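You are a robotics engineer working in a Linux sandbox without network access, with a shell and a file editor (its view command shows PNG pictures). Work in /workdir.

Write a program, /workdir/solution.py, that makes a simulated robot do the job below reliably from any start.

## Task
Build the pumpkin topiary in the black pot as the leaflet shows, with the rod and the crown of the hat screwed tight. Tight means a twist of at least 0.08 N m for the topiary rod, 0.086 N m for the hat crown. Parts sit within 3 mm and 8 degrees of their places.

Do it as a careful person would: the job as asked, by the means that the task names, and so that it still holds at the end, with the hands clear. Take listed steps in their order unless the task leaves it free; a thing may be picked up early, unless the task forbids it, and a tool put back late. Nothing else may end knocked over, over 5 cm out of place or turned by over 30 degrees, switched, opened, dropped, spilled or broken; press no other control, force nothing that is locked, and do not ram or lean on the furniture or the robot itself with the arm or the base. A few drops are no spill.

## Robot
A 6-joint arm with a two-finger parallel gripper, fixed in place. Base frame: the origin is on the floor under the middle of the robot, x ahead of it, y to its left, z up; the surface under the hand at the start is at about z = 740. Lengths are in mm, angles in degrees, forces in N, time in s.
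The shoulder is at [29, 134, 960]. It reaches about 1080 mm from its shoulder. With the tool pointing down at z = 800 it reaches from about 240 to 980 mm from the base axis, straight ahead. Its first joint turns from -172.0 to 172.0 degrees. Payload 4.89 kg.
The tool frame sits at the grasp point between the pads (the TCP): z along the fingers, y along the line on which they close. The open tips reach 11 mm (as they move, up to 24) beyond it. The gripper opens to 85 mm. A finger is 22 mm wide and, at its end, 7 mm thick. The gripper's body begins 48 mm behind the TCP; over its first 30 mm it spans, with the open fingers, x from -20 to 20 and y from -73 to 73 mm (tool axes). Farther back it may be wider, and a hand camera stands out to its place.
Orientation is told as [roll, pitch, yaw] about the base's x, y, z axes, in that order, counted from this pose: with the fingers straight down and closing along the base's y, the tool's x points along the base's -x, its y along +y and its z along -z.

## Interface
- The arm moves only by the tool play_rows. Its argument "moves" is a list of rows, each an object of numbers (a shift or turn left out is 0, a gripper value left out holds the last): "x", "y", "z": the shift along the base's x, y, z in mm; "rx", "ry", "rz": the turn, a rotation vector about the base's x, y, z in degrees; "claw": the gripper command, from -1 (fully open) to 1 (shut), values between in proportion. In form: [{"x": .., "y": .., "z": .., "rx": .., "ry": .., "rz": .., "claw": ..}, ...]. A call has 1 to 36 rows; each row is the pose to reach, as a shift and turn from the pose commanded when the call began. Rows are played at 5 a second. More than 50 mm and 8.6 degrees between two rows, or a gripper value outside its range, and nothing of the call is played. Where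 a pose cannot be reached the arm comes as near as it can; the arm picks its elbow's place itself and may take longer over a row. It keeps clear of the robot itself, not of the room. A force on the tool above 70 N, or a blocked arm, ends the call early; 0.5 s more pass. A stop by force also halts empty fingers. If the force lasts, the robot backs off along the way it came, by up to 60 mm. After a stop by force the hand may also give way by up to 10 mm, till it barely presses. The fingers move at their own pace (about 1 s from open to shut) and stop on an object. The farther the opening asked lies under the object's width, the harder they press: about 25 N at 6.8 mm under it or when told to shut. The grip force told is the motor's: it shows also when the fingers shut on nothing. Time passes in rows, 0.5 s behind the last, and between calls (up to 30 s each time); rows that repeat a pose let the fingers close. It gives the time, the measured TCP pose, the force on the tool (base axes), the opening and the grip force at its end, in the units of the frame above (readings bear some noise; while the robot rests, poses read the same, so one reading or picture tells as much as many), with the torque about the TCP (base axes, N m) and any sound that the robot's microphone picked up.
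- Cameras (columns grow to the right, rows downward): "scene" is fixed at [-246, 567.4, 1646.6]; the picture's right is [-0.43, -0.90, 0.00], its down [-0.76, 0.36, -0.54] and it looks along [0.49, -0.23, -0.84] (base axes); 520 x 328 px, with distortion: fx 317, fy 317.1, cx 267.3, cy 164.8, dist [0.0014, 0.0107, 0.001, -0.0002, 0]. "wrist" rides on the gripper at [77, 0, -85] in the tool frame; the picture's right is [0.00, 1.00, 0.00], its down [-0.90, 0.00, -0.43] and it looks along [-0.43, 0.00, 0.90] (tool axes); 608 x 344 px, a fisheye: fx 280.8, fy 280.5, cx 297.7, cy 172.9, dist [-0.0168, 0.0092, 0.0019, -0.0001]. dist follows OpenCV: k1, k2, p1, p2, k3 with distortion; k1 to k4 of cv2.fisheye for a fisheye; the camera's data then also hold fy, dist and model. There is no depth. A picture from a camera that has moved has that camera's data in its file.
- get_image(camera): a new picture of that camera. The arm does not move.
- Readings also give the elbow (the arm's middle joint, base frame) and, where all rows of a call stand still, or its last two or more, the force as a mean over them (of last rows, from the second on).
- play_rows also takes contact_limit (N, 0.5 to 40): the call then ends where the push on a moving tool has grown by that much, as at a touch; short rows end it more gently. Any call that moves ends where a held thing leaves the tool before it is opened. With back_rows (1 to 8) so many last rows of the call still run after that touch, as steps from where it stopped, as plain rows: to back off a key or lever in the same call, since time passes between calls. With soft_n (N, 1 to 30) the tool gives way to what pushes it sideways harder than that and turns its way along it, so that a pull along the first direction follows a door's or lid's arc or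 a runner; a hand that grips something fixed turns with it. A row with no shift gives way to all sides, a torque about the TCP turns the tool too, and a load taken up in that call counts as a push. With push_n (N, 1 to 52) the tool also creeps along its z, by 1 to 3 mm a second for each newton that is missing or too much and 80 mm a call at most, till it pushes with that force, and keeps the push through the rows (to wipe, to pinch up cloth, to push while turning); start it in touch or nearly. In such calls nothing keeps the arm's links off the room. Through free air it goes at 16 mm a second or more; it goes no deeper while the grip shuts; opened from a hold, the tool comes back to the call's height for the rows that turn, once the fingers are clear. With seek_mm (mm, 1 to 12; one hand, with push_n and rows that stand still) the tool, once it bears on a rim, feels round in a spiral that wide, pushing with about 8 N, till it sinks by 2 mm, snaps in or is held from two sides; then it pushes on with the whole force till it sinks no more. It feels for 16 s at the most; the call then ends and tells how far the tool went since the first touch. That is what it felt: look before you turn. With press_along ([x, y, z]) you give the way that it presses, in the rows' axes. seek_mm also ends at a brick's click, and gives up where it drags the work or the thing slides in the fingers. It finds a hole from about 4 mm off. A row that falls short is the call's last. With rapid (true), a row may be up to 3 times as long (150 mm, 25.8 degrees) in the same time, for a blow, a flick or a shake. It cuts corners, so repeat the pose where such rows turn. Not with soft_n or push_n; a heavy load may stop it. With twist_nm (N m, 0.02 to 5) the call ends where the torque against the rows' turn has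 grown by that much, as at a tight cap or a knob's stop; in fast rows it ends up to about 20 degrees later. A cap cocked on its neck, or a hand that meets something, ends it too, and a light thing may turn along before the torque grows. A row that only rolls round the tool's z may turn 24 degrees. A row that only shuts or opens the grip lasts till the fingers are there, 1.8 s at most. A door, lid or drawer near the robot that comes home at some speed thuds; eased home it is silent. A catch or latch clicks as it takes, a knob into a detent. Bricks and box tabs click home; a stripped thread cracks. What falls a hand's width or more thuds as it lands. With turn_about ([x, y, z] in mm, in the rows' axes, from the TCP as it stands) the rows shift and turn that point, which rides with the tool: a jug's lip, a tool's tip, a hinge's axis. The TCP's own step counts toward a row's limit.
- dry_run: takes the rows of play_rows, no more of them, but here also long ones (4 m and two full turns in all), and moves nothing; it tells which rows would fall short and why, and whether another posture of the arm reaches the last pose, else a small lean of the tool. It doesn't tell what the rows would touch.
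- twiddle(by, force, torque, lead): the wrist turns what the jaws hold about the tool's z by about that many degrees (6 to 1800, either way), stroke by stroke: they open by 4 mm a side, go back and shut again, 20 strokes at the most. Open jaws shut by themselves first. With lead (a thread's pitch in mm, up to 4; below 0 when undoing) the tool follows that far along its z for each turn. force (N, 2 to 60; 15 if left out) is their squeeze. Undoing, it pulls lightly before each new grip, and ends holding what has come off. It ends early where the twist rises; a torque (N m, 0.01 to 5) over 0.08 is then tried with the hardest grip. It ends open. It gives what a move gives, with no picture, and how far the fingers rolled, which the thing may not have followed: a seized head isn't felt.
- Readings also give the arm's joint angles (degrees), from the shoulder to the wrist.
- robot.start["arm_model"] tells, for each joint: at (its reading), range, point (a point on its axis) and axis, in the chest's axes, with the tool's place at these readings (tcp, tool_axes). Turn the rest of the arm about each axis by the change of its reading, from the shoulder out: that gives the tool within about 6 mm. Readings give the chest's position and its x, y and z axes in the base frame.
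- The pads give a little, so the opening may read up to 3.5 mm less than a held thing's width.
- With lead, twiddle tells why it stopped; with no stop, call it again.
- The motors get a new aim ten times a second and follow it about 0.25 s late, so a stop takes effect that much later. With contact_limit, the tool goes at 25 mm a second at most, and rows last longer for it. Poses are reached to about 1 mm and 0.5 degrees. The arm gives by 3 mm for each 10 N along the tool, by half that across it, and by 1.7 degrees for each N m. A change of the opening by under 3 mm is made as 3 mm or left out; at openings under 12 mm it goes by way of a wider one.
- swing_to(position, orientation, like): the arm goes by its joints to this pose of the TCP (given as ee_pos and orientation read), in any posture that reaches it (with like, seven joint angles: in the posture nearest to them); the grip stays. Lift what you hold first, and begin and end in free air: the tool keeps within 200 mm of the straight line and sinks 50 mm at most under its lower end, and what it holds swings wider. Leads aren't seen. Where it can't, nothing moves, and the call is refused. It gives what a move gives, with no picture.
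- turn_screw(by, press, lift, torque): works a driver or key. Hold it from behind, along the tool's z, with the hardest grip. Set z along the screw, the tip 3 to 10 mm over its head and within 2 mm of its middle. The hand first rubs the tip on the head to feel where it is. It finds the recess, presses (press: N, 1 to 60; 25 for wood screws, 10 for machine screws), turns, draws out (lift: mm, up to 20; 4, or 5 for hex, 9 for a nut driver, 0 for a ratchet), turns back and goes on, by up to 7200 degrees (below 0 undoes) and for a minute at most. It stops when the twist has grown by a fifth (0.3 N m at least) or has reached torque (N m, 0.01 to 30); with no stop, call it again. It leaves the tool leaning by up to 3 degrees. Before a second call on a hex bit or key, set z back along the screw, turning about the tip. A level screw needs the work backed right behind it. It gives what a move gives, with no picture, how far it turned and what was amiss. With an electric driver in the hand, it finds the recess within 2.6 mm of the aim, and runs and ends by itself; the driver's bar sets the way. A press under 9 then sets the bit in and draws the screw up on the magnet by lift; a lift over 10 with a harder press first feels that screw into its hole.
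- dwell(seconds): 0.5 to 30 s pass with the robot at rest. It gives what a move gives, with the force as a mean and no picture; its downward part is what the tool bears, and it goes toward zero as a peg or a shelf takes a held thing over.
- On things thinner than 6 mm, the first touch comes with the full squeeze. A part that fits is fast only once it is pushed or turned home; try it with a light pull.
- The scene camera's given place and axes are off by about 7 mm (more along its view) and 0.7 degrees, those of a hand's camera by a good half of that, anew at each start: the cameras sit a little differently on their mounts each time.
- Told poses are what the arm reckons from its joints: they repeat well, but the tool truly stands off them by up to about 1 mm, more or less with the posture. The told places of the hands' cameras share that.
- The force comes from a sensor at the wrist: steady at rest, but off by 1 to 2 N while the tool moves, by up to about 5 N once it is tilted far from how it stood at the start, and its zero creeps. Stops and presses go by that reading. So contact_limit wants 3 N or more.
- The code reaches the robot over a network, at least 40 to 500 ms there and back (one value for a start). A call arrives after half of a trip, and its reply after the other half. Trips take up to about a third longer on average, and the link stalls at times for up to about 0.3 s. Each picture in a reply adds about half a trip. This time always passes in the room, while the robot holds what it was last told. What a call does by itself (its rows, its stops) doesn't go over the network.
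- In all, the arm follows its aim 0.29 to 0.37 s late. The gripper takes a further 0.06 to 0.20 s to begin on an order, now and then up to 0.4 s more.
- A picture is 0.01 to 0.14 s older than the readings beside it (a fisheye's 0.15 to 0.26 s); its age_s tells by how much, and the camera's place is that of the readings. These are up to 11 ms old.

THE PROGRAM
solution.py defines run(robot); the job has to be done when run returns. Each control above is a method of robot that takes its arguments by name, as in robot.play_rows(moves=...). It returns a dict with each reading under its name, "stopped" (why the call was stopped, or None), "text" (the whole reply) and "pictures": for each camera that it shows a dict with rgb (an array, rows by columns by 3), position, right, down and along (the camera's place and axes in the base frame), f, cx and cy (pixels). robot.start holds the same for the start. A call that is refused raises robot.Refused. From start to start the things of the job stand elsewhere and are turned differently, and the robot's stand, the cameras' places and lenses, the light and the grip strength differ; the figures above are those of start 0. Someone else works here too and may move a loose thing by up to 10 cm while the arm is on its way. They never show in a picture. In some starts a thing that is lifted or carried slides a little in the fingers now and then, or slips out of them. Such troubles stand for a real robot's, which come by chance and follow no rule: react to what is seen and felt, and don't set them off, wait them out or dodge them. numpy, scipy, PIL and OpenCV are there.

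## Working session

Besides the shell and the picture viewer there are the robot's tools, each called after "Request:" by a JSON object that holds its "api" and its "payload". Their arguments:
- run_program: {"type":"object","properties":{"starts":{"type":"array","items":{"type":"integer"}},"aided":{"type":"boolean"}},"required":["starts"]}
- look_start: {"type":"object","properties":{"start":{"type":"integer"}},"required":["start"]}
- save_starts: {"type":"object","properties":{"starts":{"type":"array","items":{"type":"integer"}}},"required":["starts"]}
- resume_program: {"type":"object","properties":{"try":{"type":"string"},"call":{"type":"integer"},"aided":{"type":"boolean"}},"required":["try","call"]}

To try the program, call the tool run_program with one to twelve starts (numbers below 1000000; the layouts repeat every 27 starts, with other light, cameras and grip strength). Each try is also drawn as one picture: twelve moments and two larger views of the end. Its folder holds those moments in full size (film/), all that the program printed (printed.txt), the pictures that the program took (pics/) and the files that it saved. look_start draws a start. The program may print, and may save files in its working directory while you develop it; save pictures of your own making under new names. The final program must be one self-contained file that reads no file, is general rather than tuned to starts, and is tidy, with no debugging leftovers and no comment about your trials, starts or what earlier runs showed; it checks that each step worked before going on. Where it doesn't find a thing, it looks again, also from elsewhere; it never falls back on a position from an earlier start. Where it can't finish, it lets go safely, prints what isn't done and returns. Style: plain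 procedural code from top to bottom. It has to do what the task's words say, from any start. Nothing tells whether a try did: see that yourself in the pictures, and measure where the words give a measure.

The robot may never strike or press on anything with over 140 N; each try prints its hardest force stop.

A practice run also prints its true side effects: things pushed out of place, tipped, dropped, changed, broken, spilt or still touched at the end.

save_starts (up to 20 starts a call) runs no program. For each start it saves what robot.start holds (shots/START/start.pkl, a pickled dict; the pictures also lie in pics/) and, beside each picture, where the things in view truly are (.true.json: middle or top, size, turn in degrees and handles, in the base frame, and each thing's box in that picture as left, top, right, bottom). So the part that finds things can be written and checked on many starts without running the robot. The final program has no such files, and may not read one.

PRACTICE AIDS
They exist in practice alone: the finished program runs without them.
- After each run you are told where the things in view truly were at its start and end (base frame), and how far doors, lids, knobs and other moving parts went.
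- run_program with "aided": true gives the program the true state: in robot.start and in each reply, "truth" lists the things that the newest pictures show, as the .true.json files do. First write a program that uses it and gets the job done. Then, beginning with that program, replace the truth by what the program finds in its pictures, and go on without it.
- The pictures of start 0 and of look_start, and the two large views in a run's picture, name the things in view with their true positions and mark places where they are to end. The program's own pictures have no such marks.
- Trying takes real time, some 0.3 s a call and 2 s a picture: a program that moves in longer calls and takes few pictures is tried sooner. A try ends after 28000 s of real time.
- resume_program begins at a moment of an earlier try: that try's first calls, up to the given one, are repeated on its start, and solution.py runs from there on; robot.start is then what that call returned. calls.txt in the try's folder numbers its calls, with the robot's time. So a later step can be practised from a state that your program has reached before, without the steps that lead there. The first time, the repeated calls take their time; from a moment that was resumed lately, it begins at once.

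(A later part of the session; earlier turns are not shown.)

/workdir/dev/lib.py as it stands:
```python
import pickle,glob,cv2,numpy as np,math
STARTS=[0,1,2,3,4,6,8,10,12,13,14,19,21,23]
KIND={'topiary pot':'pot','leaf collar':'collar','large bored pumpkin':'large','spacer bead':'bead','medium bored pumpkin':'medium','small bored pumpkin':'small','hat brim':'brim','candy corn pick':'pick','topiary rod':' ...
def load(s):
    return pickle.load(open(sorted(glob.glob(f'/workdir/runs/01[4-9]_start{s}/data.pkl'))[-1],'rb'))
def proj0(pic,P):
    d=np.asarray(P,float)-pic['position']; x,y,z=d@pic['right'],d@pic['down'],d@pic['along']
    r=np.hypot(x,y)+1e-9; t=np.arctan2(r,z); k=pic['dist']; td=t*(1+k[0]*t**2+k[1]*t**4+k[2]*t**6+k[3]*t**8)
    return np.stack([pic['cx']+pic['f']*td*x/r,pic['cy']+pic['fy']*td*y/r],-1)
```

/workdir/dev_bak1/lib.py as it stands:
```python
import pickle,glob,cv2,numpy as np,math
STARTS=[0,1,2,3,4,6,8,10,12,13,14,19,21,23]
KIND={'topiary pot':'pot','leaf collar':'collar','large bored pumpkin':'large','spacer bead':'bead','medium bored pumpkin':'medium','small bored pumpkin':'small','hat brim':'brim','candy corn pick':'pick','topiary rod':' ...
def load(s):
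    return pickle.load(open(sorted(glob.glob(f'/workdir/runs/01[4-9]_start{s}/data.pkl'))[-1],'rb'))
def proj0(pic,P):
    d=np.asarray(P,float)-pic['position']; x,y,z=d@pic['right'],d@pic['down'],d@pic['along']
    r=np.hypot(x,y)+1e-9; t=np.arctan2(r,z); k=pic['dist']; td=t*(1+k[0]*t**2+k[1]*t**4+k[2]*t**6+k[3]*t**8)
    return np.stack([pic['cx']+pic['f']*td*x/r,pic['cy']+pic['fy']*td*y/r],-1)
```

```bash
cd /workdir; cat dev/p4_look.py; cat dev/devhooks.py; cat dev/build.py dev/ed.py dev/lg.sh dev/pics.py
```

```text
# ---------------------------------------------------------------- looking round

def overlook(azimuth, lean, radius=600):
    """A picture of the table from high above."""
    travel(np.r_[ARM_BASE[:2], state['table'] + 360] + radius * heading(azimuth), hand(azimuth, lean))
    return snapshot()


def views_from(poses):
    """Pictures from those of the poses that the arm can get to."""
    views = []
    for p, R in poses:
        if route(state['aim'], (p, R), state['width'], state['load']):
            travel(p, R)
            views.append(snapshot())
    return views


def on_topiary():
    return ['pot'] + [name for name, thing in things.items() if 'seat' in thing]


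def search_pot():
    """Look along the table, from where the hand is, till the pot is found."""
    start = bearing(state['p'] - ARM_BASE)
    for offset in (0, 35, -35, 70, -70):
        if abs(start + offset) < 140 and find_pot([overlook(start + offset, 18)]):
            return
    raise Trouble('the pot is nowhere to be seen')


def calibrate(views, height_slack):
    """Correct the camera's mount, and the table's height, on the pot's top. Returns the share of it found."""
    pos, frame, share = fit(topiary_shape(), things['pot']['pos'], things['pot']['frame'], views,
                            [20, 20, height_slack, FIXED, FIXED, 20], (10, 8, 6, 4, 3, 2, 2), calibrate=True)
    note('calibrate %.2f' % share, state['mount'][0], '%.4f' % state['mount'][2], pos, dev_err('pot', pos))  #DEV
    state['table'] = pos[2] - POT_TOP
    set_topiary(pos, frame)
    return share


def survey(wanted=None):
    """Map the whole table, and look farther afield if the wanted part is not among what is found."""
    if 'pot' not in things:
        search_pot()
    middle = bearing(things['pot']['pos'] - ARM_BASE)
    sweep = middle + np.linspace(-50, 50, 5) * (1 if bearing(state['p'] - ARM_BASE) < middle else -1)
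    views = [overlook(azimuth, 18) for azimuth in sweep] + [overlook(azimuth, -6) for azimuth in sweep[::-1]]
    if not (find_pot(views) or find_pot(views[5:])):
        raise Trouble('the pot is nowhere to be seen')
    measure_grey(views)
    if not state['calibrated']:
        calibrate(views, FIXED)
    map_table(views)
    if wanted and wanted not in things:
        sweep = [azimuth for azimuth in middle + np.linspace(-75, 75, 7) if abs(azimuth) < 145]
        views += [overlook(azimuth, 0, 760) for azimuth in sweep] + [overlook(azimuth, 30, 560) for azimuth in sweep[::-1]]
        map_table(views)
    state['survey'] = views


def calibrate_closely():
    """Calibrate the camera on close views of the pot, from all round and at several slants."""
    top = things['pot']['pos'] + POT_TOP * UP
    azimuth = bearing(top - ARM_BASE)
    slanted = [hand(azimuth + 90, -30), hand(azimuth, 40), hand(azimuth - 90, -30)]
    views = views_from(viewpoints(top, 4, ['pot']) + [(top - R @ (CAMERA_AT + 190 * CAMERA_AXES[:, 2]), R) for R in slanted])
    before = state['mount'], state['table']
    if not find_pot(views) or calibrate(views, FIXED) < 0.55:
        state['mount'], state['table'] = before
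        raise Trouble('the pot is not where it was')
    find_pot(views)
    unmoved = np.linalg.norm(things['pot']['pos'] + POT_TOP * UP - top) < 8
    both, height = views + state['survey'] * int(unmoved), state['table']
    calibrate(both, 3.0)
    if abs(state['table'] - height) < 3:
        things['pot']['pos'][2] = height + POT_TOP
        calibrate(both, FIXED)
    state['calibrated'] = True
    map_table(state['survey'] + views)
    dev_dump()  #DEV


def measure_topiary():
    """Measure from all round where the topiary stands, following it if it was moved. Returns the views."""
    for _ in range(3):
        pot = things['pot']
        target = pot['pos'] + (160 if 'seat' in things.get('rod', {}) else POT_TOP) * UP
        views = views_from(viewpoints(target, 3, on_topiary()))
        pos, frame, share = fit(topiary_shape(), pot['pos'], pot['frame'], views,
                                [5, 5, FIXED, FIXED, FIXED, 5], (8, 5, 3, 2, 2))
        note('topiary %.2f' % share, len(views), pos - pot['pos'], dev_err('pot', pos))  #DEV
        if share > 0.4 and len(views) > 1:
            set_topiary(pos, frame)
            return views
        if not (views and find_pot(views)):
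            search_pot()
    raise Trouble('the pot cannot be made out')


def is_seated(kind, seat, views):
    """Whether the views show a part of this kind in its seat."""
    place = things['pot']['pos'] + things['pot']['frame'] @ seat
    dev_next(kind, seat, views)  #DEV
    pos, frame, share = fit(SHAPES[kind], place, np.eye(3), views, [1, 1, 3, 2, 2, FIXED], (5, 3, 2, 2))
    match = colour_match(kind, pos, frame, views)
    note('seated', kind, '%.2f %.2f' % (share, match), pos - place, tilt_of(frame[:, 2]), dev_err(kind, pos))  #DEV
    return share * match > (0.22 if kind in RINGS and kind != 'collar' else 0.33) and np.linalg.norm(pos - place) < 3


def settle(thing, views):
    """Refine a part's pose; one that stands flat on its support is made to do so exactly."""
    kind, pos, frame = thing['kind'], thing['pos'], frame_along(thing['axis'])
    pos, frame, _ = fit(SHAPES[kind], pos, frame, views, [3, 3, 3, 5, 5, 5], (3, 2, 2))
    flat = support_under(pos) + SIZE[kind][1] / 2 - {'pick': 20, 'rod': ROD_SUNK}.get(kind, 0)
    if tilt_of(frame[:, 2]) < 6 and abs(pos[2] - flat) < 2.5:
        pos, frame, _ = fit(SHAPES[kind], np.r_[pos[:2], flat], np.eye(3), views, [3, 3] + [FIXED] * 4, (3, 2, 2))
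    thing.update(pos=pos, axis=frame[:, 2])


def locate(name):
    """Measure a loose part, and the board near it, from close by, following it if it was moved."""
    if name not in things:
        raise Trouble('the %s is nowhere to be seen' % name)
    for least in (0.45, 0.36, 0.28):
        old = things[name]
        kind = old['kind']
        views = views_from(viewpoints(old['pos'] + (50 * old['axis'] if kind == 'rod' else 0), 4, [name]))
        del things[name]
        found = [identify(kind, [(old['pos'], old['axis'])] + resting_poses(kind, old['pos']), views)]
        if views and found[0][1] < 0.62:
            found += candidates(kind, views, level_grid(old['pos'], 130, 2), 2)
        thing, score = max(found, key=lambda option: option[1])
        things[name] = thing if score > 0.22 else old
        note('locate', name, len(views), [f[1] for f in found], thing and (tilt_of(thing['axis']), thing['pos'] - old['pos'], dev_err(kind, thing['pos'])))  #DEV
        if score < 0.22:
            break
        if score > least and np.linalg.norm(thing['pos'] - old['pos']) < 25:
            for board in state['boards']:
                if (np.abs(in_frame(thing['pos'], board)) < BOARD_HALF + 70).all():
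                    place, share = fit_level('board', board[:3], board[3], views, 2, (4, 3, 2, 2))
                    board[:3] = place if share > 0.3 else board[:3]
            settle(thing, views)
            return
    raise Trouble('the %s is not where it was' % name)


import time as _time
_NAMES={'pot':'topiary pot','collar':'leaf collar','large':'large bored','bead':'spacer bead','medium':'medium bored','small':'small bored','brim':'hat brim','pick':'candy corn','rod':'topiary rod','crown':'hat crown','board':'board','leaflet':'leaflet'}
_dev={'n':0,'truth':{}, 't0':_time.time()}
def _fmt(x):
    if isinstance(x,np.ndarray): return '['+' '.join('%.1f'%v for v in x.ravel())+']'
    if isinstance(x,(list,tuple)): return '('+' '.join(_fmt(v) for v in x)+')'
    if isinstance(x,(float,np.floating)): return '%.2f'%x
    return str(x)
def note(*a):
    s=' '.join(['%4.0f #%d'%(state.get('reply',{}).get('time_s',0),_dev['n'])]+[_fmt(x) for x in a])
    if 'robot' in state: open('log.txt','a').write(s+'\n')
    if a[0] in ('TROUBLE','SLID') or 'robot' not in state: print(s[:90],flush=True)
def dev_shot(reply):
    _dev['n']+=1
    T=reply.get('truth') or []
    for n in {t['name'] for t in T}:
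        new=[t for t in T if t['name']==n]; old=_dev['truth'].get(n,[])
        if len(new)==1 and ('pick' in n or 'bead' in n) and old:
            new=new+sorted(old,key=lambda t:-np.linalg.norm(np.subtract(t['centre'],new[0]['centre'])))[:1]
        _dev['truth'][n]=new
def dev_true(kind,pos):
    c=[t for n,l in _dev['truth'].items() if _NAMES[kind] in n for t in l]
    return min(c,key=lambda t:np.linalg.norm(np.array(t['centre'][:2])-pos[:2])) if c else None
def dev_err(kind,pos):
    t=dev_true(kind,pos)
    if t is None: return ''
    if kind in('board','leaflet'): return 'err'+_fmt(np.r_[pos[:2]-t['centre'][:2],(pos[2]-t['yaw']+90)%180-90])
    return 'err'+_fmt(pos-t['centre'])+'t%d'%t['tilt']

def dev_screw(name):
    if not state['robot'].start.get('truth'): return ''
    T={t['name']:t for t in state['robot'].get_image(camera='scene')['truth']}
    try:
        a,b=T['topiary pot'],T['topiary rod' if name=='rod' else 'hat crown']
        return 'pot',a['centre'][:2],a['yaw'],'z',b['centre'][2],'rel',(b['yaw']-a['yaw'])%360
    except KeyError: return 'hidden'
def dev_next(kind,seat,views):
    i=[s[2] for s in STEPS].index(seat)
    if i+1<len(STEPS):
        _,k,s=STEPS[i+1]
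        pos,frame,share=fit(SHAPES[k],things['pot']['pos']+things['pot']['frame']@s,np.eye(3),views,[1,1,3,2,2,FIXED],(5,3,2,2))
        note('absent',k,share,colour_match(k,pos,frame,views))

def dev_hand(kind,pos,R):
    t=dev_true(kind,pos)
    return '' if t is None else 'true'+_fmt(R.T@(t['centre']-pos))+'t%d'%t['tilt']
def dev_dump():
    import pickle
    pickle.dump((things,{k:state[k] for k in ('boards','leaflet','table')}),open('world.pkl','wb'))
import sys
parts=['p1_motion.py','p2_fit.py','p3_find.py','p4_look.py','p5_task.py']
text=''.join(open('/workdir/dev/'+p).read() for p in parts)
if len(sys.argv)>1 and sys.argv[1]=='final':
    text=''.join(l for l in text.splitlines(True) if not l.rstrip().endswith('#DEV'))
else:
    text+=open('/workdir/dev/devhooks.py').read()
compile(text,'solution.py','exec')
open('/workdir/solution.py','w').write(text)
print(len(text.splitlines()),'lines')
def sub(path, old, new):
    s=open(path).read()
    assert s.count(old)==1,(path,old,s.count(old))
    open(path,'w').write(s.replace(old,new))
def swap(path, name, new):
    """replace a whole top-level function"""
    import re
    s=open(path).read()
    m=re.search(r'^def %s\(.*?(?=^\S|\Z)'%name+'',s[s.index('def %s('%name):],re.S|re.M) if False else None
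    i=s.index('def %s('%name)
    j=s.find('\n\n\n',i)
    j=len(s) if j<0 else j+1
    tail=s[j:]
    if not new: tail=tail[2:]
    open(path,'w').write(s[:i]+new+tail)
#!/bin/bash
# lg.sh run from to
awk -v a=$2 -v b=$3 '$1>=a && $1<=b' /workdir/runs/$1/log.txt | grep -v -E "^ *[0-9]+ #[0-9]+ (small|brim|crown|bead|medium|collar|board|find_pot|large|absent|calibrate|leaflet|topiary) " | cut -c1-150
import sys,glob
sys.path.insert(0,'/workdir/dev')
from mont import montage
files=[];labs=[]
for a in sys.argv[2:]:
    run,ns=a.split(':')
    P=sorted(glob.glob(f'/workdir/runs/{run}/pics/*wrist*.png'))
    for n in ns.split(','):
        files.append(P[int(n)-1+(1 if P[0].split('/')[-1].startswith('000') else 0)]); labs.append(run+' '+n)
montage(files,'/workdir/dev/m1.png',cols=int(sys.argv[1]),labels=labs)
```

```bash
cd /workdir; cat dev/p5_task.py
```

```text
# ---------------------------------------------------------------- planning grasps

# How parts are held: their width between the pads, and the stretch of their axis along which the pads touch.
HOLDS = {'rod': (14.0, 50, 66), 'crown': (32.0, -28, -16), 'pick': (22.6, -7, 1), 'collar': (56.0, -5, 5),
         'brim': (56.7, -4.5, 4.5), 'large': (59.8, -3, 3), 'medium': (52.0, -3, 3), 'small': (43.5, -3, 3),
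         'bead': (27.0, -3, 3)}
STEM_HOLD = (7.0, -27, -23)
SCREWED = ('rod', 'crown')
DROPS = {'pick': 6.0}
SCREW_GRIPS = {'rod': 46.0, 'crown': -24.0}     # where the finger tips are on a screwed part, above its middle
TIGHT = 0.115
HOVER, LIFT = 70.0, 42.0
SLIDES = {'rod': (4.0, 0.8), 'crown': (2.8, 2.0), 'pick': (2.4, 3.0)}    # the least shift and turn in the fingers that a picture tells


def grips(kind, hold, lean, upright):
    """The ways to hold a part with its axis at a lean to the tool's, and how good each is (up to 1).

    A part that is to be set down upright may not be held with the fingers' ends far below its foot.
    """
    width, low, high = hold
    axis, tip, found = hand(0, lean).T @ UP, tip_reach(width), []
    foot = 10.0 if kind == 'pick' else SIZE[kind][1] / 2
    for side in (0,) if lean == 0 else (-8, -6, -3, 0, 3, 6, 8):
        for depth in (1, 2.5, 4, 5.5, 7, 9, 11, 13):
            pos = np.array([side, 0, tip - depth]) - (low + high) / 2 * axis
            touch = pos + np.linspace(low, high, 9)[:, None] * axis
            quality = ramp(np.minimum(11 - np.abs(touch[:, 0]), tip - touch[:, 2]), 0, 8).mean()
            below = upright * max(0.0, ((pos - [[-11, 0, tip], [11, 0, tip]]) @ axis).max() - foot + 1)
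            if quality > 0.2 and below < DROPS.get(kind, 3.0) - 1:
                found.append(({'kind': kind, 'pos': pos, 'axis': axis, 'lean': lean, 'width': width, 'upright': upright},
                              quality - 0.08 * below))
    return found


def finger_gaps(positions, R, width, skip):
    """For each of some places of the TCP, how near the fingers' ends come to anything."""
    balls = hand_balls(width)
    return distance(positions[:, None] + balls[balls[:, 3] == 0, :3] @ R.T, skip).min(1)


def side_grasps(name, hold, leans, upright):
    """Grasps across a part's axis, each as its score, the tool's pose, the opening and the part's pose in the hand."""
    thing, width, found = things[name], hold[0], []
    ends = [thing['axis'], -thing['axis']] if thing['kind'] in RINGS else [thing['axis']]
    for lean in leans:
        options = grips(thing['kind'], hold, lean, upright)
        if not options:
            continue
        offsets, qualities = np.array([load['pos'] for load, _ in options]), np.array([quality for _, quality in options])
        for axis, around in itertools.product(ends, range(0, 360, 12)):
            across = turn(around * axis) @ unit(np.cross(UP, axis) + [1e-6, 0, 0])
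            R = np.column_stack([np.cross(across, axis), across, axis]) @ hand(0, lean)
            slant, positions = tilt_of(-R[:, 2]), thing['pos'] - offsets @ R.T
            if slant > 62 or abs(across[2]) > 0.5 or not posture_ok(joints_for(positions[0], R)):
                continue
            shut = finger_gaps(positions, R, width, [name])
            for spare, aside, penalty in [(14, 0, 0), (7, 0, 0.3)] + [(14, 5.5, 0.6), (14, -5.5, 0.6)] * (not upright):
                gaps = np.minimum(shut, finger_gaps(positions + aside * across, R, width + spare, [name]))
                scores = np.where(gaps > 0.8, qualities + 0.1 * np.minimum(gaps, 3), -9) - penalty
                best = np.argmax(scores)
                if scores[best] > -5:
                    found.append((scores[best] - (slant / 90) ** 2 - (min(abs(lean), 64) / 130) ** 2 - 0.5 * abs(across[2]),
                                  positions[best] + aside * across, R, width + spare, options[best][0]))
    return found


def end_grasps(name):
    """Grasps from end to end of a part that lies on its side; a pick's point is barely above what it lies on."""
    thing, found = things[name], []
    kind, length = thing['kind'], SIZE[thing['kind']][1]
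    for swing, skew, side in itertools.product((90, -90), (0, 5, -5, 10, -10) if kind == 'pick' else (0,), range(-8, 9, 2)):
        R = hand(bearing(thing['axis']) + swing + skew)
        width, across = length * abs(thing['axis'] @ R[:, 1]), abs(side) + length / 2 * abs(thing['axis'] @ R[:, 0])
        height = support_under(thing['pos']) + 0.9 if kind == 'pick' else thing['pos'][2] - 11
        p = np.r_[thing['pos'][:2], height + tip_reach(width)] + side * R[:, 0]
        load = {'kind': kind, 'pos': R.T @ (thing['pos'] - p), 'axis': R.T @ thing['axis'], 'width': width, 'upright': False}
        if across < 9.5 and width < 70 and abs(thing['axis'][2]) < 0.35:
            found.append((min(finger_gaps(p[None] + 4 * UP, R, width + 10, [name])[0], 4) - across / 3, p, R, width + 10, load))
    return found


def reachable(name, grasps):
    """Those of the grasps, best first, that the hand can come straight down to."""
    for _, p, R, opening, load in sorted(grasps, key=lambda grasp: -grasp[0]):
        gaps = clearances([(p + height * UP, R) for height in (0, 10, 25, 40, 55, HOVER)], opening, skip=[name])
        if gaps[0] > 0.8 and gaps[1:].min() > 1.5 and clearances([(p + HOVER * UP, R)], FULL_OPEN)[0] > 3:
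            yield p, R, opening, load


def way_in(kind):
    """How far above its seat a part meets the hole or the rod's end, and how far above its seat it may be let go."""
    if kind in RINGS:
        stacked = sum(SIZE[t['kind']][1] for t in things.values() if 'seat' in t and t['kind'] in RINGS)
        return ROD_SEAT + SIZE['rod'][1] / 2 - POT_TOP - stacked, 3.0
    return {'pick': (20.0, 6.0), 'rod': (9.0, 0.0), 'crown': (8.0, 2.5)}[kind]


def placings(load, place, rise, drop, least):
    """The tool poses, best first, that set a held part upright at a place, coming down from a rise above it."""
    support = [name for name in on_topiary() if things[name]['kind'] not in ('rod', 'pick')]
    poses = [(place - R @ load['pos'], R) for R in (hand(yaw, load['lean']) for yaw in range(0, 360, 8))]
    lowest, found = clearances([(p + drop * UP, R) for p, R in poses], load['width']), []
    for (p, R), low in zip(poses, lowest):
        if low > least - 4:
            path = [(p + height * UP, R) for height in np.linspace(1, rise + 30, 8)]
            gap = min(clearances(path, load['width'] + spare, skip=support).min() for spare in (0, 10))
            if gap > least:
                q = joints_for(p, R)
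                strain = abs(q[4] - 90) + max(0, abs(q[3] - 95) - 60)
                found.append((min(gap, 9) - strain / 15 - effort(p, R) / 80, p, R))
    return [option[1:] for option in sorted(found, key=lambda option: -option[0])]


def seatings(load, seat, least):
    """The tool poses, best first, that bring a held part to its seat; for a screwed one with the wrist wound back."""
    place = things['pot']['pos'] + things['pot']['frame'] @ seat
    options = placings(load, place, *way_in(load['kind']), least)
    return [(p, R) for p, R in options if load['kind'] not in SCREWED or joints_for(p, R)[5] < -135]


def direct_grasp(name, seat):
    """The best grasp that lets a part go straight to its seat, or None."""
    thing, seats = things[name], {}
    grasps = side_grasps(name, HOLDS[thing['kind']], [0] if thing['kind'] in SCREWED else range(-64, 65, 4), True)
    for p, R, opening, load in reachable(name, grasps):
        if route(state['aim'], (p + HOVER * UP, R), FULL_OPEN, None):
            del things[name]
            if id(load) not in seats:
                seats[id(load)] = seatings(load, seat, 3.5)
            ends = [(end + (way_in(thing['kind'])[0] + 20) * UP, axes) for end, axes in seats[id(load)][:6]]
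            ways = sum(route((p + LIFT * UP, R), end, load['width'], load) is not None for end in ends)
            things[name] = thing
            if ways > 1:
                return p, R, opening, load
    return None


def any_grasp(name):
    """A grasp that at least lets a part be set down elsewhere, upright if it can be."""
    kind = things[name]['kind']
    if kind == 'pick':
        choices = [side_grasps(name, hold, range(-120, 121, 8), False) for hold in (HOLDS[kind], STEM_HOLD)]
    else:
        choices = [side_grasps(name, HOLDS[kind], range(-64, 65, 4), True), side_grasps(name, HOLDS[kind], range(-120, 121, 8), False)]
    for p, R, opening, load in itertools.chain(*(reachable(name, grasps) for grasps in choices + [end_grasps(name)])):
        if route(state['aim'], (p + HOVER * UP, R), FULL_OPEN, None):
            return p, R, opening, load
    raise Trouble('the fingers cannot get at the %s' % name)


# ---------------------------------------------------------------- taking and putting down

def holds_part():
    return state['load'] is not None and state['reply']['grip_force'] > 5 and abs(state['width'] - state['load']['width']) < 4


def has_slid(view):
    """Whether a view shows that the held part has slid in the fingers; if so, it is held to lie as seen."""
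    load, p, R = state['load'], state['p'], state['R']
    pos, frame, shape = p + R @ load['pos'], frame_along(R @ load['axis']), SHAPES[load['kind']]
    fits = [fit(shape, pos, frame, [view], [3, 1, 3, 1, 4, 1], (12, 8, 5, 3, 2), basis=R)]
    if fits[0][2] < 0.5:
        pivot = p + (tip_reach(load['width']) - 8) * R[:, 2]
        for angle, (x, z) in itertools.product((-14, -6, 0, 6, 14), ((0, 0), (6, 0), (-6, 0), (0, 6), (0, -6))):
            swing = turn(angle * R[:, 1])
            seen, turned, share = fit(shape, pivot + swing @ (pos - pivot) + R @ [x, 0, z], swing @ frame, [view],
                                      [3, 1, 3, 1, 4, 1], (8, 5, 3, 2), basis=R)
            fits.append((seen, turned, share - 0.1))
    seen, turned, share = best_fit(fits)
    least_shift, least_turn = SLIDES.get(load['kind'], (4.5, 8.0))
    moved, swung = R.T @ (seen - pos), turn_between(frame, turned) @ R[:, 1]
    note('in hand', load['kind'], '%.2f %.2f' % (fits[0][2], share), moved, '%.1f' % swung, 'lean %.0f w%.1f' % (load['lean'], state['width']), dev_hand(load['kind'], pos, R))  #DEV
    if share < 0.4 or (np.linalg.norm(moved) < least_shift and abs(swung) < least_turn):
        return False
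    load['pos'], load['lean'] = load['pos'] + moved * [1, 0, 1], load['lean'] - swung
    load['axis'] = hand(0, load['lean']).T @ UP
    note('SLID', load['lean'], load['axis'], R.T @ turned[:, 2])  #DEV
    return True


def take(name, grasp):
    """Check from above that the part is still there, grasp it and lift it."""
    p, R, opening, load = grasp
    thing, kind = things[name], load['kind']
    travel(p + HOVER * UP, R)
    view = snapshot()
    pos, frame, share = fit(SHAPES[kind], thing['pos'], frame_along(thing['axis']), [view], [2, 2, 2, 1, 1, 1], (5, 3, 2))
    match = colour_match(kind, pos, frame, [view])
    note('hover %.2f %.2f' % (share, match), pos - thing['pos'], 'lean', load.get('lean'), 'slant %.0f' % tilt_of(-R[:, 2]), load['pos'], opening)  #DEV
    if share * match < 0.15 or np.linalg.norm(pos - thing['pos']) > 3.5:
        raise Trouble('the %s is not where it was' % name)
    set_jaws(opening)
    if go(p, R, step=5, settle=2, contact_limit=7) and np.linalg.norm(state['p'] - p) > 3:
        raise Trouble('the fingers met something beside the %s' % name)
    set_jaws(0)
    state['load'] = dict(load, pos=state['R'].T @ (thing['pos'] - state['p']) * [1, 0, 1], name=name, taken=state['R'], fresh=True)
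    note('grip', state['width'], state['reply']['grip_force'], state['R'].T @ (thing['pos'] - state['p']) - load['pos'], state['reply']['contact_force'])  #DEV
    if not holds_part():
        state['load'] = None
        raise Trouble('the fingers missed the %s' % name)
    del things[name]
    shift(LIFT * UP, step=7)


def let_go(rise):
    """Open the fingers a little and draw them straight up."""
    set_jaws(min(state['width'] + 10, FULL_OPEN))
    state['load'] = None
    shift(15 * UP, step=6, settle=0)
    shift(rise * UP)
    set_jaws(FULL_OPEN)


def carry_to(options, rise):
    """Carry the held part to a rise above the first of some tool poses to which there is a way."""
    for p, R in options:
        if route(state['aim'], (p + rise * UP, R), state['width'], state['load']):
            travel(p + rise * UP, R)
            return p, R
    raise Trouble('no clear way with the %s' % state['load']['name'])


def free_spots():
    """Level places between the pot and the boards' corners with the most room round them, best first."""
    corners = [np.r_[board[:2], 0] + turn([0, 0, board[2]]) @ np.r_[(BOARD_HALF - 30) * signs, 0]
               for board in state['boards'] for signs in itertools.product((1, -1), repeat=2)]
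    hull = cv2.convexHull(np.array(corners + [things['pot']['pos']], np.float32)[:, :2].copy())
    options, chosen = [], []
    for xy in level_grid(things['pot']['pos'], 500, 15).reshape(-1, 2):
        if cv2.pointPolygonTest(hull, tuple(xy), False) > 0 and 400 < np.linalg.norm(xy - ARM_BASE[:2]) < 780:
            floor = np.r_[xy, support_under(xy)]
            room = min(np.linalg.norm(t['pos'][:2] - xy) - max(SIZE[t['kind']][0], 30) for t in things.values())
            if room > 35 and (support_under(floor + circle(42, 0, count=12)) == floor[2]).all():
                options.append((min(room, 110) - np.linalg.norm(xy - state['p'][:2]) / 15, floor))
    for _, floor in sorted(options, key=lambda option: -option[0]):
        if all(np.linalg.norm(floor - other) > 50 for other in chosen):
            chosen.append(floor)
    return chosen


def layings(load):
    """Tool poses that set a held part down on a free spot: upright if it can stand so, else as it was taken."""
    axes = hand(0, load['lean']) if load['upright'] and load['kind'] != 'pick' else load['taken']
    axis = axes @ load['axis']
    foot = min((points @ frame_along(axis)[2]).min() for points, _ in SHAPES[load['kind']])
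    for floor in free_spots()[:8]:
        inward = bearing(ARM_BASE - floor) - bearing(axis if abs(axis[2]) < 0.7 else axes[:, 0])
        for offset in (0, 35, -35, 70, -70, 110, -110, 180):
            R = turn([0, 0, inward + offset]) @ axes
            p = floor + (3 - foot) * UP - R @ load['pos']
            if (clearances([(p, R)], min(load['width'] + 10, FULL_OPEN))[0] > 0.5
                    and route(state['aim'], (p + 30 * UP, R), state['width'], load)):
                yield p, R


def set_aside():
    """Put the held part down where it can be taken well, the rod upright into its hole in the board."""
    load = state['load']
    kind, name = load['kind'], load['name']
    if kind == 'rod' and load['upright']:
        p, R = carry_to(placings(load, state['rod stand'], ROD_SUNK, 0, 1.0), ROD_SUNK + 20)
        slide_home(p[2] + feel_in('ring', p, R, ROD_SUNK), 0)
    else:
        options = []
        for p, R in itertools.islice(layings(load), 30):
            things[name] = {'kind': kind, 'pos': p + R @ load['pos'] - 3 * UP, 'axis': R @ load['axis']}
            good = direct_grasp(name, SEATS[name])
            del things[name]
            options.insert(0 if good else len(options), (p, R))
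            if good:
                break
        p, R = carry_to(options, 30)
        go(p - 12 * UP, step=3, contact_limit=4)
    lying = {'kind': kind, 'pos': state['p'] + state['R'] @ load['pos'], 'axis': state['R'] @ load['axis']}
    let_go(60)
    things[name] = lying


# ---------------------------------------------------------------- putting parts on

# How deep a part gets before it touches, against how far it is off the middle.
ENTRY = {'ring': ([0, 3.8, 4.3, 9], [17.3, 12.4, 0, 0]), 'pick': ([0, 2.9, 9], [4.6, 0, 0])}


def feel_in(entry, p, R, rise):
    """Feel a held part into its hole, or onto the rod; they should meet at a rise above the tool's last pose.

    Each touch tells by its depth how far off the middle it was; the next try goes to the likeliest middle.
    Returns how much lower than thought the part hangs in the fingers.
    """
    misses, depths = ENTRY[entry]
    top, through, early = p + rise * UP, min(depths[0] + 1.8, rise - 1.5), 0.0
    grid, sags = level_grid((0, 0), 9, 0.25), np.arange(-10, 10.1, 0.25)
    belief = (1 + (grid ** 2).sum(2) / 4)[..., None] ** -2.0 * (1 + sags ** 2 / 3) ** -1.5
    for _ in range(16):
        chance = cv2.GaussianBlur(belief.sum(2), (0, 0), 2.5)
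        aim = top + np.r_[grid[np.unravel_index(np.argmax(chance), chance.shape)], early]
        go(aim + 7 * UP, R, step=8, settle=2)
        go(aim - (through + 3) * UP, step=2.5, settle=0, contact_limit=4)
        depth = top[2] - state['p'][2]
        if depth + early > through:
            note('in at', state['p'] - top)  #DEV
            return early
        note('touch', aim - top, state['p'] - top, state['reply']['contact_force'])  #DEV
        miss = np.linalg.norm(grid - (state['p'] - top)[:2], axis=2)[..., None]
        error = depth - np.interp(miss, misses, depths) - sags
        belief *= (0.03 + ramp(miss, 0.5, 1.4)) * (0.03 + np.exp(-(error / 0.8) ** 2))
        early = max(early, -depth)
        go(np.r_[state['aim'][0][:2], top[2] + early + 7], step=8, settle=0)
    raise Trouble('the %s does not find its way in' % state['load']['name'])


def slide_home(height, drop):
    """Lower the held part till it bears with the TCP near a height, giving way to the side where it jams."""
    for tries in range(8):
        if not go(np.r_[state['aim'][0][:2], height - 12], step=5, contact_limit=7):
            raise Trouble('the %s meets no seat' % state['load']['name'])
        note('slid to %.1f' % (state['p'][2] - height), state['reply']['contact_force'])  #DEV
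        if state['p'][2] < height + drop + 2 + tries:
            return
        pressed = np.array(state['reply']['contact_force'])
        shift(3 * UP)
        side = (pressed - state['reply']['contact_force']) * [1, 1, 0]
        shift(side / max(np.linalg.norm(side), 1.0) + UP)
    raise Trouble('the %s jams on its way down' % state['load']['name'])


def twist(centre, step, rows, **limits):
    """Turn the hand clockwise about a centre, pressing enough to keep the pot still. True if a limit ended it."""
    p, R = state['aim']
    swings = [turn([0, 0, -step * max(0, row)]) for row in range(-1, rows + 1)]
    return play([(centre + swing @ (p - centre), swing @ R) for swing in swings], push_n=6, **limits)


def start_thread(p, R):
    """Press the held part lightly onto its thread and turn it till a light pull no longer lifts it."""
    for offset in [np.zeros(3)] + [3 * heading(angle) for angle in range(0, 360, 72)]:
        travel(p + offset + 14 * UP, R)
        if not go(p + offset - 14 * UP, step=2, contact_limit=4):
            break
        note('thread touch', state['p'] - p)  #DEV
        for _ in range(2):
            twist(things['pot']['pos'] + offset, 7.5, 20)
        note('turned', state['p'] - p, state['reply']['contact_force'])  #DEV
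        if shift(8 * UP, step=1.5, contact_limit=4):
            note('holds', state['p'] - p, state['reply']['contact_force'])  #DEV
            return
    raise Trouble('the thread of the %s does not take' % state['load']['name'])


def grip_anew(p, width):
    """Open the fingers, wind the wrist back and grip the screwed part again."""
    set_jaws(width + 12)
    go(p)
    R = state['aim'][1]
    back = joints_for(p, R)[5] + 150
    level = hand(bearing(-R[:, 0]))
    play([(p, turn([0, 0, back * f]) @ level) for f in np.r_[np.linspace(0, 1, 16), 1, 1]])
    set_jaws(0)
    if abs(state['width'] - width) > 4:
        raise Trouble('the fingers do not find the part that is to be screwed')


def screw_tight(name):
    """Turn a part whose thread has taken, grip by grip, till the twist at the wrist passes TIGHT."""
    thing = things[name]
    width, foot = HOLDS[thing['kind']][0], SCREW_GRIPS[thing['kind']]
    p = thing['pos'] + (foot + tip_reach(width)) * UP
    if np.linalg.norm(state['p'] - p) > 15:
        yaws = sorted(range(0, 360, 30), key=lambda yaw: not posture_ok(joints_for(p + HOVER * UP, hand(yaw))))
        travel(p + HOVER * UP, hand(yaws[0]))
        go(p, step=5, contact_limit=7)
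    for _ in range(14):
        grip_anew(p, width)
        bears = twist(p, 7.5, 20, twist_nm=0.05) or twist(p, 7.5, 20, twist_nm=0.05)
        note('stroke', bears, state['p'] - p, state['reply']['joint angles'][-1], state['reply']['wrist_torque'][2], dev_screw(name))  #DEV
        if bears:
            grip_anew(p, width)
            if twist(p, 1.5, 20, twist_nm=TIGHT):
                note('tight', state['reply']['joint angles'][-1], state['reply']['wrist_torque'][2], dev_screw(name))  #DEV
                twist(p, 1.5, 3)
                note('nudged', state['reply']['joint angles'][-1], state['reply']['wrist_torque'][2], dev_screw(name))  #DEV
                thing['tight'] = True
                let_go(70)
                return
    raise Trouble('the %s does not get tight' % name)


def put_on(seat, check_pot):
    """Carry the held part to the topiary and bring it to its seat."""
    load, pot = state['load'], things['pot']
    kind, name = load['kind'], load['name']
    rise, drop = way_in(kind)
    p, R = carry_to(seatings(load, seat, 1.0), rise + 20)
    view = snapshot()
    if check_pot and len(outline(topiary_shape(), pot['pos'], pot['frame'], view)[0]) > 40:
        pos, _, share = fit(topiary_shape(), pot['pos'], pot['frame'], [view], [2, 2, FIXED, FIXED, FIXED, 2], (6, 4, 2))
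        note('over pot %.2f' % share, pos - pot['pos'], joints_for(p, R))  #DEV
        if share < 0.2 or np.linalg.norm(pos - pot['pos']) > 4:
            raise Trouble('the pot is not where it was')
    if has_slid(view):
        p, R = carry_to(seatings(load, seat, 1.0), rise + 20)
    if kind in SCREWED:
        start_thread(p + rise * UP, R)
        state['load'] = None
        things[name] = {'kind': kind, 'pos': pot['pos'] + seat, 'axis': UP, 'seat': seat}
    else:
        slide_home(p[2] + feel_in('pick' if kind == 'pick' else 'ring', p, R, rise), drop)
        let_go(rise + 30)


# ---------------------------------------------------------------- the job

def draw_up():
    """Draw the hand straight up, clear of everything; a held part that does not come along is let go."""
    p, R = state['aim']
    for height in state['table'] + np.array([345, 300, 220, 150]):
        if height > p[2] and posture_ok(joints_for(np.r_[p[:2], height], R)):
            near_pot = np.linalg.norm((p - things['pot']['pos'])[:2]) < 90 if 'pot' in things else False
            if state['load'] and not near_pot:
                return
            if state['load'] and go(np.r_[p[:2], height], step=5, contact_limit=4):
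                let_go(1)
            go(np.r_[p[:2], height], step=10)
            return


def recover():
    """After a trouble, get the hand clear and empty."""
    take_readings(state['robot'].dwell(seconds=1))
    if not holds_part():
        state['load'] = None
        set_jaws(min(max(state['width'], FULL_OPEN * (1 - state['claw']) / 2) + 10, FULL_OPEN))
    draw_up()
    if state['load'] and state['load'].pop('fresh', False):
        set_aside()
    elif state['load']:
        go(np.r_[state['p'][:2], state['table']], step=5, contact_limit=4)
        let_go(60)
        draw_up()
    set_jaws(FULL_OPEN)


def fetch(name, seat):
    """Take a part in a grasp that lets it go to its seat, if need be after setting it down elsewhere."""
    for _ in range(3):
        locate(name)
        if name == 'rod' and tilt_of(things[name]['axis']) < 6:
            state['rod stand'] = things[name]['pos']
        grasp = direct_grasp(name, seat)
        take(name, grasp or any_grasp(name))
        if grasp:
            return
        set_aside()
    raise Trouble('the %s offers no good grasp' % name)


def confirm(name, kind, seat):
    """Look whether a part is in its seat, and if so count it to the topiary."""
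    if not is_seated(kind, seat, measure_topiary()):
        return False
    things[name] = dict(things.get(name, {}), kind=kind, axis=UP, seat=np.array(seat, float))
    set_topiary(things['pot']['pos'], things['pot']['frame'])
    return True


def do_step(name, kind, seat, afresh):
    """One attempt at a step of the leaflet; afresh, nothing that was seen before is relied on."""
    if afresh and state['brought'] == name and kind not in SCREWED and confirm(name, kind, seat):
        return
    if afresh:
        survey(name)
        if not state['calibrated']:
            calibrate_closely()
    if 'seat' not in things.get(name, {}):
        fetch(name, seat)
        state['brought'] = name
        put_on(SEATS[name], check_pot=not afresh)
    elif afresh:
        measure_topiary()
    if kind in SCREWED:
        screw_tight(name)
    if not confirm(name, kind, seat):
        raise Trouble('the %s is not in its seat' % name)


def give_up():
    """Put down what is held and get the hand clear, as far as that can be done."""
    for _ in range(3):
        try:
            return recover()
        except (Trouble, state['robot'].Refused) as trouble:
            print('While letting go:', trouble)


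def run(robot):
    things.clear()
    state.update({'robot': robot, 'claw': -1.0, 'load': None, 'table': 740.0, 'boards': [], 'leaflet': None,
                  'leaflet share': 0.0, 'calibrated': False, 'brought': None,
                  'mount': (np.zeros(3), np.eye(3), 1.0), 'grey': np.array([0.0, 0.08, 4.9])})
    take_readings(robot.start)
    go(np.r_[state['p'][:2], state['table'] + 360])
    for number, (name, kind, seat) in enumerate(STEPS):
        for attempt in range(5):
            try:
                if attempt:
                    recover()
                do_step(name, kind, seat, afresh=attempt > 0 or number == 0)
                note('DONE', name)  #DEV
                break
            except (Trouble, robot.Refused) as trouble:
                note('TROUBLE', str(trouble))  #DEV
        else:
            give_up()
            print('Not done: ' + ', '.join(step[0] for step in STEPS[number:]))
            return
    draw_up()
    print('The topiary is built.')
```

```bash
cd /workdir; ls runs | tail -20; dev/lg.sh 022_start0 0 2000 | head -120
```

```text
016_start0
016_start15
016_start8
017_start8
018_start8
019_start8
020_start8
021_start0
021_start15
021_start3
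021_start5
021_start8
022_start0
022_start1
022_start10
022_start2
022_start4
022_start5
022_start6
022_start7
  40 #11 pick (0.55) (err[-2.8 -0.6 1.6]t104)
  40 #11 rod (0.81 0.33) (err[-1.5 -0.6 -1.3]t0)
  93 #18 pick (0.54 0.40 0.25) (err[-2.0 -1.1 1.4]t104 err[-4.0 7.5 2.8]t104)
  93 #18 rod (0.81 0.21 0.09) (err[-0.3 -1.0 -1.5]t0)
 126 #22 locate first pick 4 (0.65) (103.73 [0.9 0.1 -1.2] err[-1.1 -1.0 0.2]t104)
 132 #23 hover 0.66 1.00 [0.3 0.5 0.0] lean 88 slant 16 [25.0 0.0 12.3] 14.00
 141 #23 grip 6.80 24.70 [-0.4 0.0 -0.1] (-0.30 -0.10 -0.40)
 176 #27 locate first pick 4 (0.72) (103.92 [-0.3 0.4 0.7] err[-1.1 -1.1 0.3]t104)
 181 #28 hover 0.74 1.00 [0.2 -0.2 0.9] lean -64 slant 40 [0.3 0.0 20.0] 36.60
 190 #28 grip 22.40 24.90 [0.0 0.0 -0.0] (-0.80 0.80 0.20)
 207 #29 in hand pick 0.74 0.74 [0.6 -0.0 -0.3] -2.1 lean -64 w22.4 true[0.4 -0.1 1.0]t1
 211 #29 in at [0.5 -0.5 -9.0]
 213 #29 slid to 1.5 (2.00 -1.80 3.20)
 237 #32 seated pick 0.77 1.00 [0.1 0.2 1.0] 0.74 err[1.1 -0.2 1.0]t0
 237 #32 DONE first pick
 258 #36 locate second pick 4 (0.29 0.76) (104.03 [2.7 -8.4 -2.3] err[-1.3 -1.0 0.5]t104)
 272 #37 hover 0.75 1.00 [0.0 -0.3 0.0] lean -112 slant 8 [-2.8 0.0 17.9] 36.60
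 280 #37 grip 22.40 24.40 [0.2 -0.5 0.2] (-0.30 0.70 1.00)
 321 #41 locate second pick 4 (0.75) (103.48 [-0.0 0.2 -0.0] err[-0.6 -1.3 0.4]t104)
 332 #42 hover 0.77 1.00 [-0.1 0.3 1.3] lean -64 slant 40 [0.3 0.0 20.0] 36.60
 341 #42 grip 22.40 24.80 [-0.2 -0.1 0.3] (-0.30 0.00 0.10)
 350 #43 over pot 0.46 [-1.4 0.7 0.0] [56.9 43.7 83.4 67.9 121.2 162.9]
 350 #43 in hand pick 0.69 0.69 [1.2 0.1 -1.5] -1.8 lean -64 w22.4 true[1.4 -1.2 0.8]t1
 354 #43 in at [0.1 0.5 -9.0]
 356 #43 slid to 1.6 (-1.00 2.60 4.30)
 380 #46 seated pick 0.75 1.00 [0.1 -0.0 1.0] 0.57 err[0.4 -0.5 1.0]t0
 380 #46 DONE second pick
 399 #50 locate rod 4 (0.68) (0.23 [-0.4 0.0 1.0] err[0.3 -1.0 -0.6]t0)
 403 #51 hover 0.76 1.00 [0.2 -0.3 -0.2] lean 0 slant 0 [0.0 0.0 69.1] 28.00
 412 #51 grip 14.10 25.00 [-0.6 -0.2 0.3] (0.00 0.30 -0.50)
 424 #52 over pot 0.57 [-0.5 0.1 0.0] [38.9 4.5 110.2 114.8 90.0 -137.1]
 424 #52 in hand rod 0.35 0.35 [-1.4 -3.0 -3.4] -4.4 lean 0 w14.1 true[27.1 -11.2 27.4]t21
 427 #52 thread touch [-0.3 -0.2 14.2]
 438 #52 turned [0.3 -0.1 -15.2] (0.00 -0.50 -0.40)
 456 #52 TROUBLE the thread of the rod does not take
 505 #62 rod (0.20 0.11) (err[76.1 24.3 68.3]t90)
 564 #76 rod (0.16 0.15) (err[-463.1 -178.6 67.9]t90)
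 564 #76 TROUBLE the rod is nowhere to be seen
 611 #86 rod (0.19 0.11) (err[76.3 24.0 67.9]t90)
 670 #100 rod (0.17 0.16) (err[-466.9 -133.7 68.5]t90)
 670 #100 TROUBLE the rod is nowhere to be seen
 718 #110 rod (0.18 0.10) (err[78.1 25.2 69.8]t90)
 778 #124 rod (0.17 0.16) (err[-467.1 -133.8 68.4]t90)
 778 #124 TROUBLE the rod is nowhere to be seen
 826 #134 rod (0.20 0.11) (err[75.5 24.0 68.0]t90)
 886 #148 rod (0.18 0.16) (err[-466.7 -132.7 67.2]t90)
 886 #148 TROUBLE the rod is nowhere to be seen
```

```bash
cd /workdir; cat dev/env.py; ls dev; ls runs/022_start0 runs/022_start0/film; cat runs/022_start0/printed.txt | head -40
```

```text
import sys,os,time,json
sys.path.insert(0,'/workdir/dev')
from lib import *
for part in ('p1_motion.py','p2_fit.py','p3_find.py','p4_look.py','p5_task.py','devhooks.py'):
    exec(compile(open('/workdir/dev/'+part).read(),part,'exec'))
from mont import montage
np.set_printoptions(precision=2,suppress=True,linewidth=200)
def fresh():
    things.clear(); state.clear(); _dev['truth']={}
    state.update(claw=-1.0, load=None, table=740.0, boards=[], leaflet=None, calibrated=False, mount=(np.zeros(3), np.eye(3), 1.0), grey=np.array([0.0, 0.08, 4.9]),width=85.0, **{'leaflet share':0.0})
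def draw(shape,pos,frame,view,h=55,sc=3,centre=None):
    u,v=project(view,pos if centre is None else centre).round().astype(int)
    im=cv2.copyMakeBorder(np.clip((view['rgb']**(1/2.2)-4)*1.4,0,255).astype(np.uint8)[...,::-1],400,400,400,400,0)[v+400-h:v+400+h,u+400-h:u+400+h]
    im=cv2.resize(im,None,fx=sc,fy=sc,interpolation=cv2.INTER_CUBIC)
    for x,y in outline(shape,pos,frame,view)[1]:
        cv2.circle(im,(int(round(((x-u+h+0.5)*sc-0.5))),int(round(((y-v+h+0.5)*sc-0.5)))),0,(255,255,0),-1)
    return im
build.py
collect.py
crops.py
devhooks.py
ed.py
env.py
lay.py
lg.sh
lib.py
lib0.py
m1.png
m2.png
mont.py
o1.txt
o2.txt
p1_motion.py
p2_fit.py
p3_find.py
p4_look.py
p5_task.py
pics.py
show.py
stats.py
t1.py
t2.py
t3.py
t4.py
t5.py
t6.py
t7.py
v.py
x1.py
runs/022_start0:
calls.txt
film
film.png
log.txt
pics
printed.txt
solution.py
world.pkl

runs/022_start0/film:
00_0s.png
01_29s.png
02_70s.png
03_122s.png
04_162s.png
05_215s.png
06_272s.png
07_348s.png
08_438s.png
09_604s.png
10_756s.png
11_900s.png
 456 #52 TROUBLE the thread of the rod does not take
 564 #76 TROUBLE the rod is nowhere to be seen
 670 #100 TROUBLE the rod is nowhere to be seen
 778 #124 TROUBLE the rod is nowhere to be seen
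 886 #148 TROUBLE the rod is nowhere to be seen
Not done: rod, leaf collar, large pumpkin, first bead, medium pumpkin, second bead, small pumpkin, hat brim, hat crown
```

```bash
cd /workdir; cat dev/lib.py dev/mont.py; python3 dev/pics.py 2 022_start0:51,52 022_start1:60; grep -h "in hand" runs/02[12]_*/log.txt | awk '{$1="";$2="";print}' | sort | cut -c1-120 | grep -E "rod|crown|pick"
```

```text
import pickle,glob,cv2,numpy as np,math
STARTS=[0,1,2,3,4,6,8,10,12,13,14,19,21,23]
KIND={'topiary pot':'pot','leaf collar':'collar','large bored pumpkin':'large','spacer bead':'bead','medium bored pumpkin':'medium','small bored pumpkin':'small','hat brim':'brim','candy corn pick':'pick','topiary rod':'rod','hat crown':'crown'}
def load(s):
    return pickle.load(open(sorted(glob.glob(f'/workdir/runs/01[4-9]_start{s}/data.pkl'))[-1],'rb'))
def proj0(pic,P):
    d=np.asarray(P,float)-pic['position']; x,y,z=d@pic['right'],d@pic['down'],d@pic['along']
    r=np.hypot(x,y)+1e-9; t=np.arctan2(r,z); k=pic['dist']; td=t*(1+k[0]*t**2+k[1]*t**4+k[2]*t**6+k[3]*t**8)
    return np.stack([pic['cx']+pic['f']*td*x/r,pic['cy']+pic['fy']*td*y/r],-1)
import cv2, numpy as np, sys
def montage(files, out, cols=3, scale=1.0, labels=None):
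    ims=[cv2.imread(f) if isinstance(f,str) else f for f in files]
    ims=[cv2.resize(i,None,fx=scale,fy=scale,interpolation=cv2.INTER_CUBIC) if scale!=1 else i.copy() for i in ims]
    h=max(i.shape[0] for i in ims); w=max(i.shape[1] for i in ims)
    rows=(len(ims)+cols-1)//cols
    M=np.zeros((rows*h,cols*w,3),np.uint8)
    for k,i in enumerate(ims):
        if labels: cv2.putText(i,str(labels[k]),(3,14),0,0.5,(0,255,255),1)
        M[k//cols*h:k//cols*h+i.shape[0],k%cols*w:k%cols*w+i.shape[1]]=i
    cv2.imwrite(out,M)
  in hand crown 0.75 0.75 [-0.3 0.1 1.0] -1.0 lean 0 w31.6 true[-0.0 -0.5 0.4]t0
  in hand crown 0.79 0.79 [-0.5 0.1 0.2] -1.0 lean 0 w32.0 true[-0.1 0.4 -0.0]t1
  in hand crown 0.80 0.80 [0.0 0.7 -0.1] -0.5 lean 0 w31.6 true[0.4 -0.6 0.0]t0
  in hand crown 0.82 0.82 [0.0 0.3 0.8] -0.6 lean 0 w31.3 true[-0.2 0.9 -0.2]t1
  in hand crown 0.84 0.84 [-0.7 -0.4 0.0] -0.4 lean 0 w32.0 true[-0.1 0.7 0.2]t0
  in hand pick 0.58 0.58 [-0.9 -0.1 0.5] 2.2 lean 64 w22.4 true[-1.7 0.8 1.2]t1
  in hand pick 0.60 0.60 [1.8 0.7 -1.6] -0.8 lean -64 w22.4 true[1.3 0.2 0.9]t1
  in hand pick 0.61 0.61 [2.4 -0.1 0.5] -0.8 lean -64 w22.3 true[2.6 0.6 2.4]t0
  in hand pick 0.63 0.63 [1.6 0.7 0.2] -0.1 lean -64 w22.3 true[1.7 0.7 1.0]t1
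  in hand pick 0.63 0.63 [1.8 0.5 -2.8] 1.1 lean -64 w22.4 true[1.1 0.1 -0.2]t1
  in hand pick 0.64 0.64 [1.7 0.5 -1.9] -0.0 lean -64 w22.2 true[0.6 -0.7 0.6]t1
  in hand pick 0.69 0.69 [1.2 -0.3 -1.8] 1.1 lean -64 w22.4 true[0.2 -0.4 0.4]t1
  in hand pick 0.69 0.69 [1.2 0.1 -1.5] -1.8 lean -64 w22.4 true[1.4 -1.2 0.8]t1
  in hand pick 0.69 0.69 [1.6 0.6 -2.0] -0.2 lean -64 w22.2 true[0.6 0.1 0.6]t0
  in hand pick 0.69 0.69 [3.0 0.9 -0.8] -2.1 lean -64 w22.4 true[2.3 -0.5 2.5]t2
  in hand pick 0.70 0.70 [1.7 0.2 1.2] 1.7 lean -64 w22.3 true[1.3 0.3 2.3]t1
  in hand pick 0.72 0.72 [1.2 -0.1 -0.6] -2.0 lean -64 w22.4 true[1.7 -0.3 0.7]t1
  in hand pick 0.74 0.74 [0.6 -0.0 -0.3] -2.1 lean -64 w22.4 true[0.4 -0.1 1.0]t1
  in hand pick 0.77 0.77 [1.7 -0.0 -3.6] -2.2 lean 0 w22.7 true[-0.3 0.1 -0.0]t0
  in hand pick 0.78 0.78 [-0.5 0.1 -0.3] -1.4 lean -64 w22.4 true[1.3 -0.3 0.2]t1
  in hand pick 0.78 0.78 [1.4 0.4 -3.0] -1.7 lean 0 w22.8 true[-0.0 0.7 0.0]t0
  in hand rod 0.35 0.35 [-1.4 -3.0 -3.4] -4.4 lean 0 w14.1 true[27.1 -11.2 27.4]t21
  in hand rod 0.54 0.54 [1.2 0.3 -3.5] -3.5 lean 0 w13.7 true[1.6 -0.3 0.3]t0
  in hand rod 0.71 0.71 [-1.1 0.0 0.2] 0.2 lean 0 w14.0 true[-0.1 -0.2 0.0]t0
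  in hand rod 0.73 0.73 [-0.6 0.6 0.0] -0.2 lean 0 w14.0 true[0.2 -0.2 -0.3]t0
  in hand rod 0.76 0.76 [-1.1 -0.4 0.5] 0.2 lean 0 w14.1 true[-0.4 0.7 0.2]t0
  in hand rod 0.77 0.77 [-0.5 -0.1 3.4] 0.3 lean 0 w13.6 true[0.3 0.1 2.1]t0
```

View /workdir/dev/m1.png

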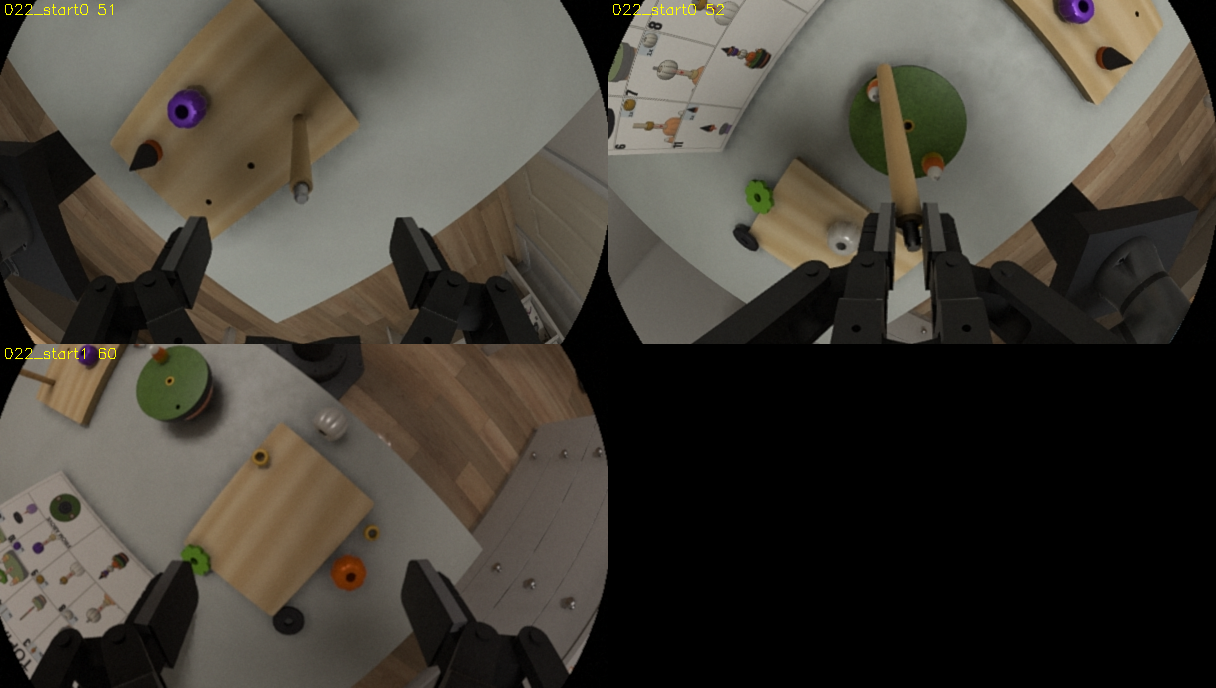

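```bash
cd /workdir; awk '$0 ~ /./' runs/022_start0/calls.txt | head -3 | cut -c1-300; grep -n -E " (40[0-9]|41[0-9]|42[0-9])\.[0-9]" runs/022_start0/calls.txt | cut -c1-220 | head -30
```

```text
1 1.2 s play_rows
2 4.2 s play_rows
3 4.3 s get_image
165:165 403.4 s play_rows
166:166 403.6 s get_image
167:167 405.9 s play_rows
168:168 409.9 s play_rows
169:169 411.7 s play_rows
170:170 413.9 s play_rows
171:171 419.3 s play_rows
172:172 423.9 s play_rows
173:173 424.1 s get_image
174:174 426.1 s play_rows
175:175 427.3 s play_rows
```

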